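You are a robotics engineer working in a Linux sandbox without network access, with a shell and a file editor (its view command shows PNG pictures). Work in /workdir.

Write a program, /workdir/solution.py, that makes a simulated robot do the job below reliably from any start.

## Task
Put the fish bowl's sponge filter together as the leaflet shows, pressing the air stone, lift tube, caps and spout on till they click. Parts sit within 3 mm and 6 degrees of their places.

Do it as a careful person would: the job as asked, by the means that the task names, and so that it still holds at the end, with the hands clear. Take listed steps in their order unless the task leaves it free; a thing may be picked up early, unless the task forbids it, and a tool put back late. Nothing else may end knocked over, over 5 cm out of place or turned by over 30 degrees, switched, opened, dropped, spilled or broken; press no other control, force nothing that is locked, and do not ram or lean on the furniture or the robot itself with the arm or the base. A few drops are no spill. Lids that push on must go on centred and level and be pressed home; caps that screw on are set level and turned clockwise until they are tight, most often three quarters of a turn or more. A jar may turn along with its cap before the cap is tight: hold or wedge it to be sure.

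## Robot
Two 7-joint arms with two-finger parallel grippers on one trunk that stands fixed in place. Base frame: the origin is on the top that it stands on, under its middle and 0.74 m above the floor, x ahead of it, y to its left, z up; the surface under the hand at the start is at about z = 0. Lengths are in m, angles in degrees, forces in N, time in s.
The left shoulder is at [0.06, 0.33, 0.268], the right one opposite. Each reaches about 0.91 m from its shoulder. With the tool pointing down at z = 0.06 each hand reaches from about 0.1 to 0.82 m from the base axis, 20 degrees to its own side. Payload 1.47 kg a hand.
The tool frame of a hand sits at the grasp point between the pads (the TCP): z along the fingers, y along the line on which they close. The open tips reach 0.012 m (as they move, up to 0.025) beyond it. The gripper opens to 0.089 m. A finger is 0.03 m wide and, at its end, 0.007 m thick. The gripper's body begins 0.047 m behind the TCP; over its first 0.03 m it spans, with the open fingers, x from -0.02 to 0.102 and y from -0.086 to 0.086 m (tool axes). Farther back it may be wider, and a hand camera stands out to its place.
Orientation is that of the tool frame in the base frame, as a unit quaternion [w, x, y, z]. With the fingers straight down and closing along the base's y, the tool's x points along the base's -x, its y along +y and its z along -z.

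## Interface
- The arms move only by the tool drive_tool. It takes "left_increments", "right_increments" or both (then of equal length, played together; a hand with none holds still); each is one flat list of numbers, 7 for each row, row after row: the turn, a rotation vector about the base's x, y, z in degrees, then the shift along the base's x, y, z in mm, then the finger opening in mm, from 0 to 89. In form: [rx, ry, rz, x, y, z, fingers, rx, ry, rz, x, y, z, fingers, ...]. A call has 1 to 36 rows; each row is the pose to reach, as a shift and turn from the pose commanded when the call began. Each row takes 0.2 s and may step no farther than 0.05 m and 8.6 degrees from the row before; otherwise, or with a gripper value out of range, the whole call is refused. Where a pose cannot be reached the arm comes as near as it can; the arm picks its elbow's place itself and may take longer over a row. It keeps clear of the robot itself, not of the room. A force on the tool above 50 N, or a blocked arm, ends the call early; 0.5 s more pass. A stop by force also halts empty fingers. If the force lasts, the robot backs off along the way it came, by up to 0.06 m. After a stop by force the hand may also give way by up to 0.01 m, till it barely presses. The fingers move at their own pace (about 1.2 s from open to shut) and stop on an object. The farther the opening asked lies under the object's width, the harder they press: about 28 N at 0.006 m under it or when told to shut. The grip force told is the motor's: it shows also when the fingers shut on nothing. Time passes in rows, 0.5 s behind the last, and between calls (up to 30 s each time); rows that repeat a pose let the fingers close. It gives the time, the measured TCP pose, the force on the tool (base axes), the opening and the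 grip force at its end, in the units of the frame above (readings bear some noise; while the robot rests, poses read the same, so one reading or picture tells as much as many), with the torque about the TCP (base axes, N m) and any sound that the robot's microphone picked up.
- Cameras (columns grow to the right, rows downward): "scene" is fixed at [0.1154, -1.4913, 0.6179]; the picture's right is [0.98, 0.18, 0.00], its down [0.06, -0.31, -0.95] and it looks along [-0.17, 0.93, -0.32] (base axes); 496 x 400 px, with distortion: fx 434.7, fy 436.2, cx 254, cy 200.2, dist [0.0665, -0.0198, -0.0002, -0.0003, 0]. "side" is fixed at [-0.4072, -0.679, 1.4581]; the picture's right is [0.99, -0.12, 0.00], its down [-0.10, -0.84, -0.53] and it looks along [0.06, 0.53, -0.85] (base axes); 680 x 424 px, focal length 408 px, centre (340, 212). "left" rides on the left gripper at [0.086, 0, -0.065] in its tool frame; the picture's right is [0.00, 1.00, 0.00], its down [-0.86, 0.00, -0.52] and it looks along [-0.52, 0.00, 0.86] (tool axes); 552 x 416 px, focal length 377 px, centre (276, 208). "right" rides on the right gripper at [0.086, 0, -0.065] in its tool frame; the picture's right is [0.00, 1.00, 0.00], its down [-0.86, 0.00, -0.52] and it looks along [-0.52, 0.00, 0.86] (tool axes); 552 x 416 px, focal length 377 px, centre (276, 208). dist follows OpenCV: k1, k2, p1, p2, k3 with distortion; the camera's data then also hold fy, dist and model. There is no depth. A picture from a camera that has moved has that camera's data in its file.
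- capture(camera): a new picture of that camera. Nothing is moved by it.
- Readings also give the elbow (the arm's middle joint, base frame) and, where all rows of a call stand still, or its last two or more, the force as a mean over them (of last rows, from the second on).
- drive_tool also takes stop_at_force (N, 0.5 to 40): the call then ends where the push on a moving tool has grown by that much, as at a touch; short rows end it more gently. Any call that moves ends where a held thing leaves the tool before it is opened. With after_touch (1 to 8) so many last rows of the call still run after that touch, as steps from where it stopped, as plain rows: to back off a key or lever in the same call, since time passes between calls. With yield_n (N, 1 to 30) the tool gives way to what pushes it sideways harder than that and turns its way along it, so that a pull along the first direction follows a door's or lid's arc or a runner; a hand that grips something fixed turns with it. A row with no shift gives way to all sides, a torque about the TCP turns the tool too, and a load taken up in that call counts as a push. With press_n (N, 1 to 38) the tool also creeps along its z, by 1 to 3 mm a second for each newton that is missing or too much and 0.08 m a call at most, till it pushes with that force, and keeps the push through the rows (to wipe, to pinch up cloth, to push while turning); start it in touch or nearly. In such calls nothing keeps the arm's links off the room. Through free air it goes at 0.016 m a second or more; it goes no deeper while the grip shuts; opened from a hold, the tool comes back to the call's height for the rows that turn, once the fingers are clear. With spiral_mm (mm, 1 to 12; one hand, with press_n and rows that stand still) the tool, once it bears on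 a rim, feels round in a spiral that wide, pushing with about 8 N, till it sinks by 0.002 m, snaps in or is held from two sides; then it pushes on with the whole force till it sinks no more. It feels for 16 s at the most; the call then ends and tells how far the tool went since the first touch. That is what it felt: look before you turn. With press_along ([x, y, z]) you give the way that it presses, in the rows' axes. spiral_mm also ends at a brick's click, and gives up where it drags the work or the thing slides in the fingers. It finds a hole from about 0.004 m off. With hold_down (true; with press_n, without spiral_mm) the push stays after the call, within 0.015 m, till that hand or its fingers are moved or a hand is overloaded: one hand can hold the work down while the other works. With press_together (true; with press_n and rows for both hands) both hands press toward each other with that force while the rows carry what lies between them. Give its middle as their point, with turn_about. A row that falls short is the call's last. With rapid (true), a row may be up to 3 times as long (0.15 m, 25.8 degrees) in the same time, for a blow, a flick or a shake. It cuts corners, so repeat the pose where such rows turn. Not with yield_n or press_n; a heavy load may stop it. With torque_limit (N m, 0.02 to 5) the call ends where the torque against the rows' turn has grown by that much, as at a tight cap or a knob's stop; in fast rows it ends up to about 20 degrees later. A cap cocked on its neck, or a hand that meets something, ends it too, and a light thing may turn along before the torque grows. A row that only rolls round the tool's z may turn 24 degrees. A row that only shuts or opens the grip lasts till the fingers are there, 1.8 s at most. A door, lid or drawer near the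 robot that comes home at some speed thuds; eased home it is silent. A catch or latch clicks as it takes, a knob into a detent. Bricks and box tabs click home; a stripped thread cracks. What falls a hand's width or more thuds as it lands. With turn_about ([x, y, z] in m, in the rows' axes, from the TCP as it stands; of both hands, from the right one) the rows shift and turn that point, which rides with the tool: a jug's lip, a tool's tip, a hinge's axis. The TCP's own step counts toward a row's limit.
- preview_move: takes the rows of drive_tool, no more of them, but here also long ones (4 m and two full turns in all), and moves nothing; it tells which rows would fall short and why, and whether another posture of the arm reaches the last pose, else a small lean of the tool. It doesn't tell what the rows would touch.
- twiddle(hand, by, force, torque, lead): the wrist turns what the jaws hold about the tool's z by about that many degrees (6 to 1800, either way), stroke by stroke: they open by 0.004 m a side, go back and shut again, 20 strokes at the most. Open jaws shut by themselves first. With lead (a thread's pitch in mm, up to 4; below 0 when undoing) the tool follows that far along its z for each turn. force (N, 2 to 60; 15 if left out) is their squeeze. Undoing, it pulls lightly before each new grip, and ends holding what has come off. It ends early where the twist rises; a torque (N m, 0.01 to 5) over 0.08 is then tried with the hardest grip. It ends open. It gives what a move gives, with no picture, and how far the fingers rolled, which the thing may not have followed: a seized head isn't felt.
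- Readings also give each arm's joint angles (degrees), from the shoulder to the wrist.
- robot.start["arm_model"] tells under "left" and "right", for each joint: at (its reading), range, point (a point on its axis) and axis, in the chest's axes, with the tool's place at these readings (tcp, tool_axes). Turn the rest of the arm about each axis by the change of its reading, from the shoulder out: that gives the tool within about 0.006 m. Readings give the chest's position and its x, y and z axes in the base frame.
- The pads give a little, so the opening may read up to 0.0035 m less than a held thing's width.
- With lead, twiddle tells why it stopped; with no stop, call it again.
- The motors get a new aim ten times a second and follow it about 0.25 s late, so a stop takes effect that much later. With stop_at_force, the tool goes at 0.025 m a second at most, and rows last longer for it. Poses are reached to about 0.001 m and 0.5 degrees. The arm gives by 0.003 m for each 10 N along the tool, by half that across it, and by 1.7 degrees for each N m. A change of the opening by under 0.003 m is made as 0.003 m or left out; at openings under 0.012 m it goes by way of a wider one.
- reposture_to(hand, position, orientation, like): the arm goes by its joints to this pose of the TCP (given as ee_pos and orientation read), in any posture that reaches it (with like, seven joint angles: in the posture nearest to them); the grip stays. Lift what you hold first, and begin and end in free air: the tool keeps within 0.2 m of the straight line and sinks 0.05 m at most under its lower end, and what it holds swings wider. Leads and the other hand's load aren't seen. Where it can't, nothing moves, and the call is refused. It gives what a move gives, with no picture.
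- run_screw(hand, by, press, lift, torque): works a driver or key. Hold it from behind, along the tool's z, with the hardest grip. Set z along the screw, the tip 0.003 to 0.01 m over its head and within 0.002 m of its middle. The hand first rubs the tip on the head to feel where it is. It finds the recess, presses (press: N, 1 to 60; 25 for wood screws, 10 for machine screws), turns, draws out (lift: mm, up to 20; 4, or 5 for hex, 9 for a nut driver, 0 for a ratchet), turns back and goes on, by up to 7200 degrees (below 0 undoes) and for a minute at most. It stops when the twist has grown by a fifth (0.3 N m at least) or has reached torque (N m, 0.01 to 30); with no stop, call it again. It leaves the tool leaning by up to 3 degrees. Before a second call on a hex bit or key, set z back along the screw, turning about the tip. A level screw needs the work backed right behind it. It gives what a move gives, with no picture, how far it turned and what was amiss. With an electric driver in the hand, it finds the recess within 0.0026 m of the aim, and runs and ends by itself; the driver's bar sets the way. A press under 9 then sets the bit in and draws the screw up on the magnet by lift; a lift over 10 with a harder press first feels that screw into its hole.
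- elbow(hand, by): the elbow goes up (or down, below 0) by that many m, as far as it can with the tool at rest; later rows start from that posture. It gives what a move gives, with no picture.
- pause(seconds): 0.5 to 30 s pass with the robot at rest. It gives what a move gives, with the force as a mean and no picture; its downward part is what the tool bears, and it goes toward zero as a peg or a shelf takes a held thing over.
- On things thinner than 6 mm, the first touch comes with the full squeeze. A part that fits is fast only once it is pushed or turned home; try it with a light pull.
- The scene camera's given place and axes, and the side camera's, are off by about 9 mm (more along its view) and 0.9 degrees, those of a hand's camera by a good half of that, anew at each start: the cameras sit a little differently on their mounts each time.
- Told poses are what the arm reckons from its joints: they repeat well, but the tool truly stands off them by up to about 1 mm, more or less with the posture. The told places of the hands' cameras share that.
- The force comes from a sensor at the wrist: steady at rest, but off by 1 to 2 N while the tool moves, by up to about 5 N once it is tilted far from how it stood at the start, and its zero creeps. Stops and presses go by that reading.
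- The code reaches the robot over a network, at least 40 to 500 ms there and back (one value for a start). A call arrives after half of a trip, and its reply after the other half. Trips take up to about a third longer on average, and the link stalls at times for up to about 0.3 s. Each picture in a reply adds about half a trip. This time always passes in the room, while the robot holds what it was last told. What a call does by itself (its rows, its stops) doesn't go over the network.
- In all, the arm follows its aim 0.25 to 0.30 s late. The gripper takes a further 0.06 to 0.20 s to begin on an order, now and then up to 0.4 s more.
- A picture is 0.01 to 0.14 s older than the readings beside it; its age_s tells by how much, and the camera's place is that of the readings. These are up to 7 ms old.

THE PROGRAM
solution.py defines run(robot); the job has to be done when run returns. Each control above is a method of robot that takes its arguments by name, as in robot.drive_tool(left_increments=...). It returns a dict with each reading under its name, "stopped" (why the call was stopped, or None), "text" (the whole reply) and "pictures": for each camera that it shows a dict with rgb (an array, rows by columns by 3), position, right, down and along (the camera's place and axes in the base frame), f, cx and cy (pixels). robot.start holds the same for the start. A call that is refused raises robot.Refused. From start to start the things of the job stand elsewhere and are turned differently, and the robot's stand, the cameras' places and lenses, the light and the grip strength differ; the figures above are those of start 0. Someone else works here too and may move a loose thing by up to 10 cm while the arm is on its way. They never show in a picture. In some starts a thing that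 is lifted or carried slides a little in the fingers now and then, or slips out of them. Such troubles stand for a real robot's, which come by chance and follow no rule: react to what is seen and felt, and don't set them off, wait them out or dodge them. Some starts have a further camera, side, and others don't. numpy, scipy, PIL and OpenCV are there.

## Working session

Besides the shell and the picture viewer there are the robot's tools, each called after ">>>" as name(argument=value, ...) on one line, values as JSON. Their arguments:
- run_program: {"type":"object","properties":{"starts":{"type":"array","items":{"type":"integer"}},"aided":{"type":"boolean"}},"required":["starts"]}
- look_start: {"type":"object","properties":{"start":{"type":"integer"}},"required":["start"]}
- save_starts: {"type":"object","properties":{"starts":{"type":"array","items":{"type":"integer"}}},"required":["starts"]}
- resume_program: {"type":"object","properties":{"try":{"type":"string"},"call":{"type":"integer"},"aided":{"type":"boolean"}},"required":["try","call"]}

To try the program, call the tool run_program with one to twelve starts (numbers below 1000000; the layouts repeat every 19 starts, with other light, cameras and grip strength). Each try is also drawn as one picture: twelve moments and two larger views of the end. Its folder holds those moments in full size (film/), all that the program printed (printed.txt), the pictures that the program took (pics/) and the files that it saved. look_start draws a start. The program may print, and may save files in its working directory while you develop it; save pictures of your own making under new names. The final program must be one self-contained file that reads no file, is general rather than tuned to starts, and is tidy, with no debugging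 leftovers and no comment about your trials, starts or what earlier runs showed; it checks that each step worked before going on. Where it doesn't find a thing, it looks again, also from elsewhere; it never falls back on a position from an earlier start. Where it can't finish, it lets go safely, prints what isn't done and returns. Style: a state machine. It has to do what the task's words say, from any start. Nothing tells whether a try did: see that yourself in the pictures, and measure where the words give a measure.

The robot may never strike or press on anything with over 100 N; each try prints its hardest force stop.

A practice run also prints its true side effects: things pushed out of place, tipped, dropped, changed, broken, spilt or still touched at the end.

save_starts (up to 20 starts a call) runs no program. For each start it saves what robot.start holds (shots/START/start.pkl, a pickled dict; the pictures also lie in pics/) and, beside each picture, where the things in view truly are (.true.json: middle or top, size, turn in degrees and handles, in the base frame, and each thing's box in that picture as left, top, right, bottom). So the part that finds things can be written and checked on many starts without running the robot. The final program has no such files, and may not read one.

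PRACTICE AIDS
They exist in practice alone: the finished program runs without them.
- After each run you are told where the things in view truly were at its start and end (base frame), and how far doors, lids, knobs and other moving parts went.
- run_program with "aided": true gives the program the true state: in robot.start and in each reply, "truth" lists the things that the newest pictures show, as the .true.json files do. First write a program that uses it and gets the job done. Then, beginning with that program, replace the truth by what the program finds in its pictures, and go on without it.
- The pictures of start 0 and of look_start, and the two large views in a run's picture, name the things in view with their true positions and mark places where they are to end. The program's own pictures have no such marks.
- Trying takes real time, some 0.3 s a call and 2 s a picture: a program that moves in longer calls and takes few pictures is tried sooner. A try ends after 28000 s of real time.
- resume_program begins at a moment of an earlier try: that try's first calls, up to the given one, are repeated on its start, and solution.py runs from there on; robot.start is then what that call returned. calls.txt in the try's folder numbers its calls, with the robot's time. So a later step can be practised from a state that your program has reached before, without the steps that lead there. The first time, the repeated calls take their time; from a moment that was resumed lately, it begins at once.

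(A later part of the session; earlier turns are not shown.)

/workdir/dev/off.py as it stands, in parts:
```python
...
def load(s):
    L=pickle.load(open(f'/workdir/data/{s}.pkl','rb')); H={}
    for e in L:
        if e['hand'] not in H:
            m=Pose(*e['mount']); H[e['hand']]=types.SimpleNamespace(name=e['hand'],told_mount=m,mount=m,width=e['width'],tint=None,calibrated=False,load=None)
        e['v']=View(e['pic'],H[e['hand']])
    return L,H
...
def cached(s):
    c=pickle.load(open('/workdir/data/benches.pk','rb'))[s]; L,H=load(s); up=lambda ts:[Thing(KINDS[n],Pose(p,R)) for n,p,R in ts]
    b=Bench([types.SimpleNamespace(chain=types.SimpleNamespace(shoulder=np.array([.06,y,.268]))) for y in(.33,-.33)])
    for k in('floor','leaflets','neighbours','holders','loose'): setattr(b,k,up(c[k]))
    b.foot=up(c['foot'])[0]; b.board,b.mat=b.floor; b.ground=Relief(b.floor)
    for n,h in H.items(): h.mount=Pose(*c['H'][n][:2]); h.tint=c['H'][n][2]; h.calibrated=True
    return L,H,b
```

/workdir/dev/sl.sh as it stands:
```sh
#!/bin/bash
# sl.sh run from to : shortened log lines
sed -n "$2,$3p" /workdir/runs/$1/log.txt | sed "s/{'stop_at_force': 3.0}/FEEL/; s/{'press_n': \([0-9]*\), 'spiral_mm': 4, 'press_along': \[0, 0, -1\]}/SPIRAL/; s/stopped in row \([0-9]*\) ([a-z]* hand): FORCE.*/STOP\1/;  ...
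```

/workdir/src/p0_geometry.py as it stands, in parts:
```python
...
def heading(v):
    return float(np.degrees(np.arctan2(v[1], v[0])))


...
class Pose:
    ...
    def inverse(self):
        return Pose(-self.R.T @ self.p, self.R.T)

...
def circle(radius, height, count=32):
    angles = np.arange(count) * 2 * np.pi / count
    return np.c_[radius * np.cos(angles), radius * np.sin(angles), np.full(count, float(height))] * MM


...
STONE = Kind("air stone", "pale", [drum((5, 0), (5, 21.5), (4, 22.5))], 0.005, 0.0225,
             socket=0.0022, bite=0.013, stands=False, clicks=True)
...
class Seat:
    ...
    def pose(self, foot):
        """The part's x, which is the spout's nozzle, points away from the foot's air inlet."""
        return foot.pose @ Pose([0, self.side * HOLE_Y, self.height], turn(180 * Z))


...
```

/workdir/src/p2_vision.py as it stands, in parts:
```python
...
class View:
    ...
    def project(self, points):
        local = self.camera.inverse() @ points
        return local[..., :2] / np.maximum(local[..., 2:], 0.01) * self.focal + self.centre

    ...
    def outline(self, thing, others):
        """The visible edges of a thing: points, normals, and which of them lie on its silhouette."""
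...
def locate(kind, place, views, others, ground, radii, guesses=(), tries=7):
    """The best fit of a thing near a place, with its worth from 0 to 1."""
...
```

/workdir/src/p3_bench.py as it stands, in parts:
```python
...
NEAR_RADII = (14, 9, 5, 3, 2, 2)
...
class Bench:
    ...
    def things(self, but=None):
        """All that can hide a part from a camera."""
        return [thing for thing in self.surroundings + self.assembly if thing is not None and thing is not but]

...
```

View /workdir/runs/021_start12/film.png

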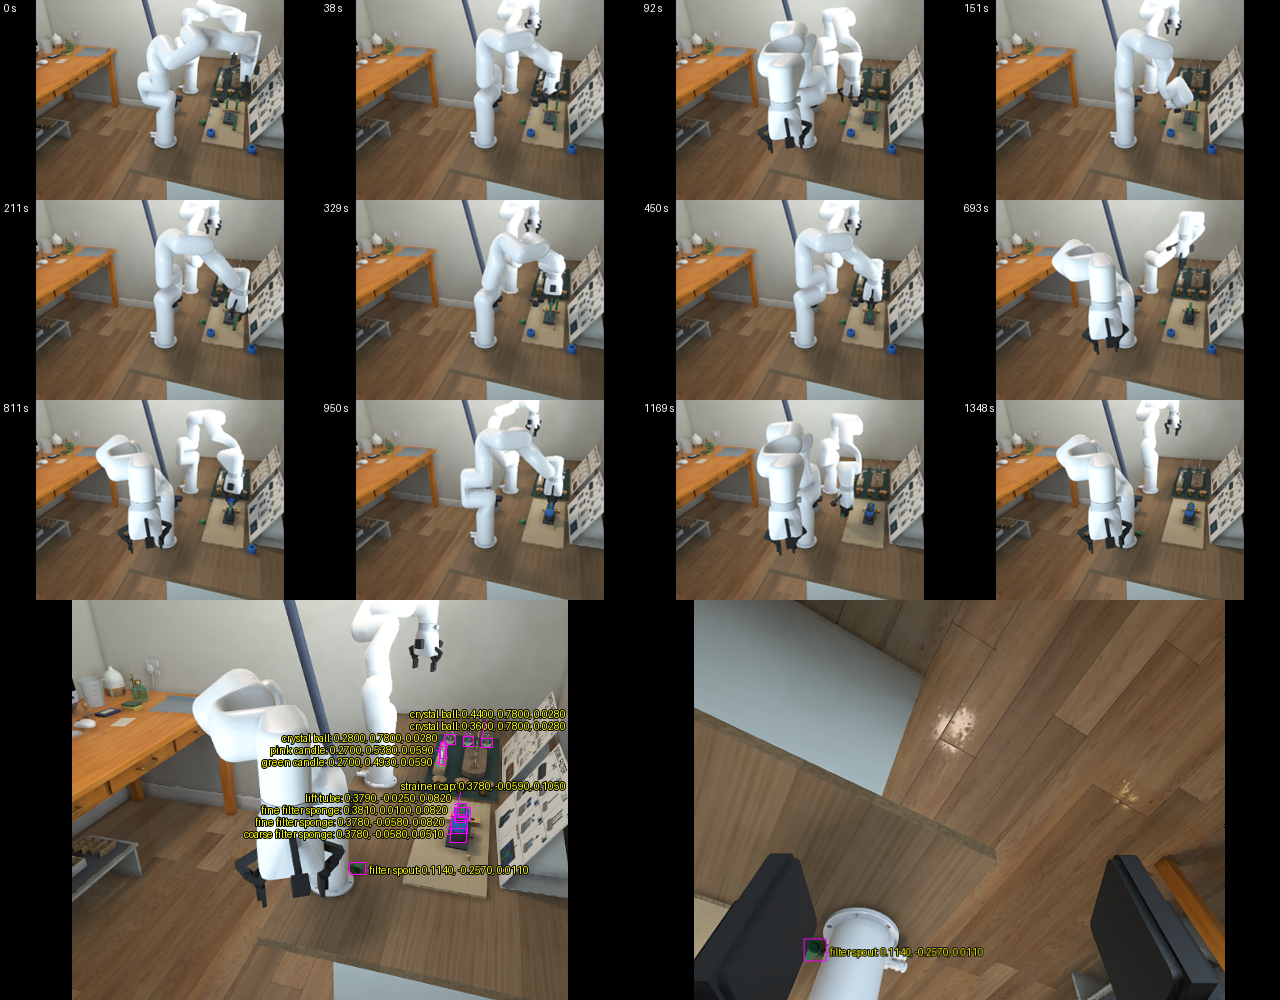

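```bash
cd /workdir; for r in "250 272" "356 376" "592 661"; do dev/sl.sh 021_start12 $r 175 | grep -v "^overlap\|^fit foot\|^fit board\|CHOOSE\|hollow"; echo ...; done
```

```text
reposture
fit coarse sponge 1 v [35] sup 0.93 d [0.0,-1.2,-0.7] r [-0.0,-0.0,-0.0]
#279 n15 d[0.2,0.1,-44.5] FEEL p [279.8,126.9,48.4] F [0.3,0.2,-0.4] w59.2 g0.1   
#280 n3 d[0.0,0.0,0.0]  p [279.9,127.0,49.1] F [-0.3,-0.7,2.4] w34.3 g5.3   
ALIGN  [t 516 call 281 pic 36 right] coarse sponge
#283 n21 d[73.9,-84.5,82.8]  p [297.5,106.1,116.0] F [0.4,0.3,-0.5] w32.5 g0.0   stopped in row 7 (right hand): the held thing left the tool; the commanded pose is now the mea
TROUBLE the right arm was stopped on its way
target [381.1,10.1,34.4] held mid [295.7,106.6,90.6]
truth [([278.0,129.0,25.0],0,-93.0),([308.0,197.0,25.0],0,-109.0)]
RECOVER  [t 519 call 283 pic 36 right] coarse sponge
fit coarse sponge 1 v [36] sup 0.45 d [-2.2,-0.3,-0.1] r [-0.1,1.2,-0.2]
fit coarse sponge 1 v [36] sup 0.42 d [3.6,-0.0,-4.7] r [0.1,5.5,-0.1]
TROUBLE the coarse sponge is no longer between the fingers
RECOVER  [t 519 call 284 pic 37 right] coarse sponge
SURVEY  [t 519 call 284 pic 37 right] coarse sponge
SORT_OUT  [t 530 call 293 pic 40 right] coarse sponge
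loose [('coarse',[0.31,0.2]),('coarse',[0.29,0.12]),('fine s',[0.29,-0.22]),('fine s',[0.51,-0.29]),('spout',[0.23,-0.1]),('cap',[0.24,0.2]),('cap',[0.42,0.24])]
INSPECT  [t 530 call 293 pic 40 right] coarse sponge
locate coarse sponge [285.9,121.7,22.9] tilt 1 worth 0.90
...
PICK  [t 688 call 369 pic 52 left] fine sponge
reposture
fit fine sponge 1 v [52] sup 0.84 d [1.4,0.7,-0.7] r [0.0,0.0,-0.0]
#379 n14 d[-0.4,-0.2,-43.2] FEEL p [295.1,-214.6,48.7] F [0.6,-0.4,0.3] w58.8 g0.0   
#380 n3 d[0.0,0.0,0.0]  p [295.4,-215.3,49.8] F [0.6,-0.6,2.5] w34.7 g4.3   
#381 n8 d[-0.2,0.1,44.0]  p [295.3,-214.5,86.8] F [0.6,-0.3,0.2] w32.9 g0.0   stopped in row 7 (left hand): the held thing left the tool; the commanded pose is now the measure
TROUBLE the hand was stopped as it rose
RECOVER  [t 713 call 381 pic 53 left] fine sponge
fit fine sponge 1 v [53] sup 0.29 d [4.7,-0.2,0.0] r [0.0,-0.1,0.0]
fit fine sponge 1 v [53] sup 0.30 d [-1.2,-0.0,-9.0] r [-0.2,-7.7,0.0]
TROUBLE the fine sponge is no longer between the fingers
RECOVER  [t 713 call 382 pic 54 left] fine sponge
SURVEY  [t 713 call 382 pic 54 left] fine sponge
reposture
SORT_OUT  [t 742 call 397 pic 57 right] fine sponge
loose [('fine s',[0.29,-0.22]),('fine s',[0.51,-0.29]),('spout',[0.23,-0.1]),('cap',[0.24,0.2]),('cap',[0.42,0.24])]
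INSPECT  [t 742 call 397 pic 57 right] fine sponge
...
truth [([229.0,-106.0,14.0],0,-40.0)]
PLAN  [t 1148 call 605 pic 83 left] spout
plan left SEAT cost 0.3 g0.3 w26+14 lean 0/0 yaw 49/-2 fall 0 held [0.0,-0.0,19.8] cpu 0.1
PICK  [t 1148 call 605 pic 83 left] spout
fit spout 1 v [83] sup 0.75 d [0.2,-0.7,0.2] r [-0.0,-0.0,1.0]
#612 n23 d[-0.3,-0.6,-55.5] FEEL p [235.8,-99.5,33.2] F [0.9,-0.1,0.6] w39.5 g0.0   STOP22
#616 n3 d[0.0,0.0,0.0]  p [236.6,-98.3,34.1] F [0.8,-0.2,-0.4] w25.9 g19.3   
ALIGN  [t 1169 call 617 pic 84 left] spout
#619 n12 d[142.6,74.9,108.7]  p [282.4,-74.5,132.4] F [0.6,-0.4,-0.8] w18.9 g0.1   stopped in row 5 (left hand): the held thing left the tool; the commanded pose is now the me
TROUBLE the left arm was stopped on its way
target [378.5,-23.3,122.5] held mid [281.6,-75.1,113.7]
truth [([229.0,-106.0,14.0],0,-40.0)]
RECOVER  [t 1171 call 619 pic 84 left] spout
fit spout 1 v [84] sup 0.26 d [-1.0,0.0,0.0] r [-0.0,0.3,0.6]
fit spout 1 v [84] sup 0.44 d [1.0,0.0,-6.6] r [-0.1,-12.7,-7.4]
TROUBLE the spout is no longer between the fingers
RECOVER  [t 1171 call 620 pic 85 left] spout
SURVEY  [t 1171 call 620 pic 85 left] spout
reposture
SORT_OUT  [t 1198 call 635 pic 88 right] spout
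loose [('spout',[0.2,-0.08])]
INSPECT  [t 1198 call 635 pic 88 right] spout
locate spout [201.9,-81.1,14.2] tilt 89 worth 0.84
fit spout 1 v [90,91] sup 0.82 d [0.3,-0.6,0.4] r [-1.0,-3.3,0.1]
truth [([200.0,-91.0,11.0],90,-104.0)]
PLAN  [t 1234 call 650 pic 92 left] spout
plan left rest[0.28,-0.24]90 cost 10.9 g0.0 w43+14 lean 12/13 yaw 165/-1 fall 0 held [4.0,-8.6,21.9] cpu 9.3
PICK  [t 1234 call 650 pic 92 left] spout
fit spout 1 v [92] sup 0.59 d [-0.9,1.2,0.1] r [-0.0,-0.0,-0.5]
#657 n16 d[2.6,9.9,-50.9] FEEL p [192.9,-90.5,33.1] F [0.7,-0.4,-0.4] w56.3 g0.0   
#661 n3 d[0.0,0.0,0.0]  p [192.2,-90.5,32.5] F [0.7,-0.4,-0.3] w42.7 g21.7   
SET_DOWN  [t 1266 call 662 pic 93 left] spout
#664 n21 d[94.0,-113.6,16.1]  p [275.1,-203.5,99.0] F [0.7,-0.2,-0.6] w36.0 g0.1   stopped in row 20 (left hand): the held thing left the tool; the commanded pose is now the m
TROUBLE the left arm was stopped on its way
truth [([200.0,-91.0,11.0],90,-104.0)]
RECOVER  [t 1271 call 664 pic 93 left] spout
fit spout 1 v [93] sup 0.19 d [-0.0,-0.6,0.0] r [-1.3,-0.1,-0.1]
fit spout 1 v [93] sup 0.23 d [1.6,-0.5,-1.5] r [4.1,13.5,0.1]
TROUBLE the spout is no longer between the fingers
RECOVER  [t 1271 call 665 pic 94 left] spout
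SURVEY  [t 1271 call 665 pic 94 left] spout
reposture
reposture
SORT_OUT  [t 1304 call 682 pic 97 right] spout
loose [('spout',[0.12,-0.26])]
INSPECT  [t 1304 call 682 pic 97 right] spout
reposture
locate spout [124.3,-256.6,15.5] tilt 91 worth 0.87
fit spout 1 v [98,99] sup 0.91 d [-0.7,0.1,-1.1] r [1.1,0.8,-0.2]
truth [([114.0,-257.0,11.0],90,170.0)]
PLAN  [t 1332 call 696 pic 100 left] spout
TROUBLE no grip on the spout is found
plan left rest[0.28,-0.24]90 cost 10.9 g0.0 w43+14 lean 12/13 yaw 165/-1 fall 0 held [4.0,-8.6,21.9] cpu 7.7
GIVE_UP  [t 1332 call 696 pic 100 left] spout
END t 1348 calls 698 pics 100 setbacks 9 cpu 66
...
```

```bash
cd /workdir; sed -n 1,60p dev/v2.py; python3 - <<'E'
import pickle
L=pickle.load(open('/workdir/data/7.pkl','rb')); print(type(L),len(L)); 
e=L[0] if isinstance(L,list) else None
print(e.keys() if e else L.keys())
print([x['tag'] for x in L])
E
```

```text
exec(open('/workdir/dev/off.py').read())
NAMES={'air stone':STONE,'lift tube':LIFT,'strainer tube':STRAINER,'coarse filter sponge':COARSE,'fine filter sponge':FINE,'strainer cap':CAP,'filter spout':SPOUT}
ALL=[STONE,LIFT,STRAINER,STRAINER,COARSE,COARSE,FINE,FINE,CAP,CAP,SPOUT]
def tmid(t): return (t.corners@t.pose.R).max(0)/2@t.pose.R.T+(t.corners@t.pose.R).min(0)/2@t.pose.R.T
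def bench_for(L,H,log=print):
    sh=[types.SimpleNamespace(chain=types.SimpleNamespace(shoulder=np.array([.06,y,.268]))) for y in(.33,-.33)]
    b=Bench(sh); V=[e['v'] for e in L if e['tag']=='survey']; T=L[0]['all']; t0=time.time()
    b.find_furniture(V); b.find_foot(V); ft=np.array([t for t in T if t['name']=='filter foot'][0]['centre'])-[.006,0,.019]
    out=[]
    for n,h in H.items():
        F=[e['v'] for e in L if e['tag']=='foot' and e['hand']==n]
        if h.tint is None: h.tint=F[-1].board_tint(b.board)
        f=resting(FOOT,turn(heading(b.foot.pose.R[:,0])*Z),b.foot.middle,b.ground)
        sup=fit([f],F,[],spread_of([.02,.02,0],[0,0,5]),(45,45,32,22,14,14,9,5,3,2,2),calibrate=True); h.calibrated=True
        d=h.told_mount.inverse()@h.mount; out.append(f'{n[0]} {sup:.2f} e{((f.pose.p-ft)[:2]/MM).round(1)} d{(d.p/MM).round()}')
        if n=='right': b.foot=f
    b.find_furniture(V)
    lf=[t for e in L for t in e['truth'] if t['name']=='filter leaflet']; p=b.leaflets[0].pose
    if 0: log('board',((b.board.pose.p-ft+[.02,0,.009])[:2]/MM).round(),'mat %.3f'%(b.floor[1].pose.p[1]-ft[1]),'leaf',((p@[.0965,0,0]-lf[0]['centre'])[:2]/MM).round() if lf else '',round(heading(p.R[:,0])-(lf[0]['yaw']+90 if lf else 0),1),*out)
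    log(*out,end=' '); return b,V,T
if __name__=='__main__':
  for s in map(int,sys.argv[1:]) if sys.argv[1:] else STARTS:
    L,H=load(s); t0=time.time(); print(s,end=' '); b,V,T=bench_for(L,H); b.find_loose(V,ALL); o=[]
    for th in b.loose:
        c=[t for t in T if NAMES.get(t['name']) is th.kind]; t=min(c,key=lambda t:norm(t['centre']-tmid(th))) if c else None
        e=norm(t['centre']-tmid(th))/MM if t else 99; tl=angle(th.pose.axis,Z)
        if e>6 or th.worth<.55: o.append('%s w%.2f e%.0f t%.0f/%s'%(th.kind.name,th.worth,e,tl,t and t['tilt']))
    print(len(b.loose),'%.0fs'%(time.time()-t0),o)
<class 'list'> 37
dict_keys(['tag', 'hand', 'pic', 'truth', 'width', 'mount', 'joints', 'all'])
['survey', 'survey', 'survey', 'foot', 'foot', 'foot', 'foot', 'fine filter sponge 0', 'fine filter sponge 0', 'filter spout 1', 'filter spout 1', 'filter spout 1', 'filter spout 1', 'lift tube 2', 'lift tube 2', 'strainer cap 3', 'strainer cap 3', 'fine filter sponge 4', 'fine filter sponge 4', 'strainer tube 6', 'strainer tube 6', 'foot', 'foot', 'foot', 'foot', 'strainer tube 5', 'strainer tube 5', 'air stone 7', 'air stone 7', 'air stone 7', 'air stone 7', 'coarse filter sponge 8', 'coarse filter sponge 8', 'strainer cap 9', 'strainer cap 9', 'coarse filter sponge 10', 'coarse filter sponge 10']
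```

```bash
cd /workdir; cat > /tmp/d3.py <<'E'
exec(open('/workdir/dev/v2.py').read().split("if __name__")[0])
L,H,b=cached(7); es=[e for e in L if e['tag']=='air stone 7']
g=[t for t in b.loose if t.kind is STONE][0]; vs=[e['v'] for e in es]
g.pose=locate(g.kind,g.middle,vs[:2],b.things(g),b.ground,NEAR_RADII,[g])[0].pose
print('stone',g.middle,g.pose.axis,'board',b.board.pose.p,'leaf',b.leaflets[0].pose.p,heading(b.leaflets[0].pose.R[:,0]),'mat',b.mat.pose.p)
print('stone in board',b.board.pose.inverse()@g.middle,'in leaf',b.leaflets[0].pose.inverse()@g.middle)
print([t for t in es[0]['all'] if t['name'] in('air stone','filter leaflet','beige work board')])
ims=[]
for v in vs:
    im=np.clip(v.image*v.hand.tint,0,255).astype(np.uint8)[...,::-1].copy()
    for t in (g,b.board,b.leaflets[0]):
        for p in v.project(v.outline(t,[])[0]): cv2.circle(im,(int(p[0]*16),int(p[1]*16)),10,(0,0,255),-1,cv2.LINE_AA,4)
    ims.append(im)
cv2.imwrite('/tmp/a.png',np.vstack([np.hstack(ims[:2]),np.hstack(ims[2:])]))
E
python3 /tmp/d3.py
```

```text
stone [0.48324001 0.28264426 0.00567267] [-0.9021473  -0.43043144 -0.02930921] board [ 3.60940971e-01  1.26330406e-01 -2.32809685e-11] leaf [ 5.02940966e-01  1.26368014e-01 -2.33153808e-11] 0.015174556876327556 mat [ 3.60864960e-01  4.13330396e-01 -2.29202017e-11]
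stone in board [0.12234043 0.15628145 0.00567267] in leaf [-0.01965957  0.15628145  0.00567267]Traceback (most recent call last):
  File "/tmp/d3.py", line 7, in <module>
    print([t for t in es[0]['all'] if t['name'] in('air stone','filter leaflet','beige work board')])
                      ~~~~~^^^^^^^
KeyError: 'all'
```

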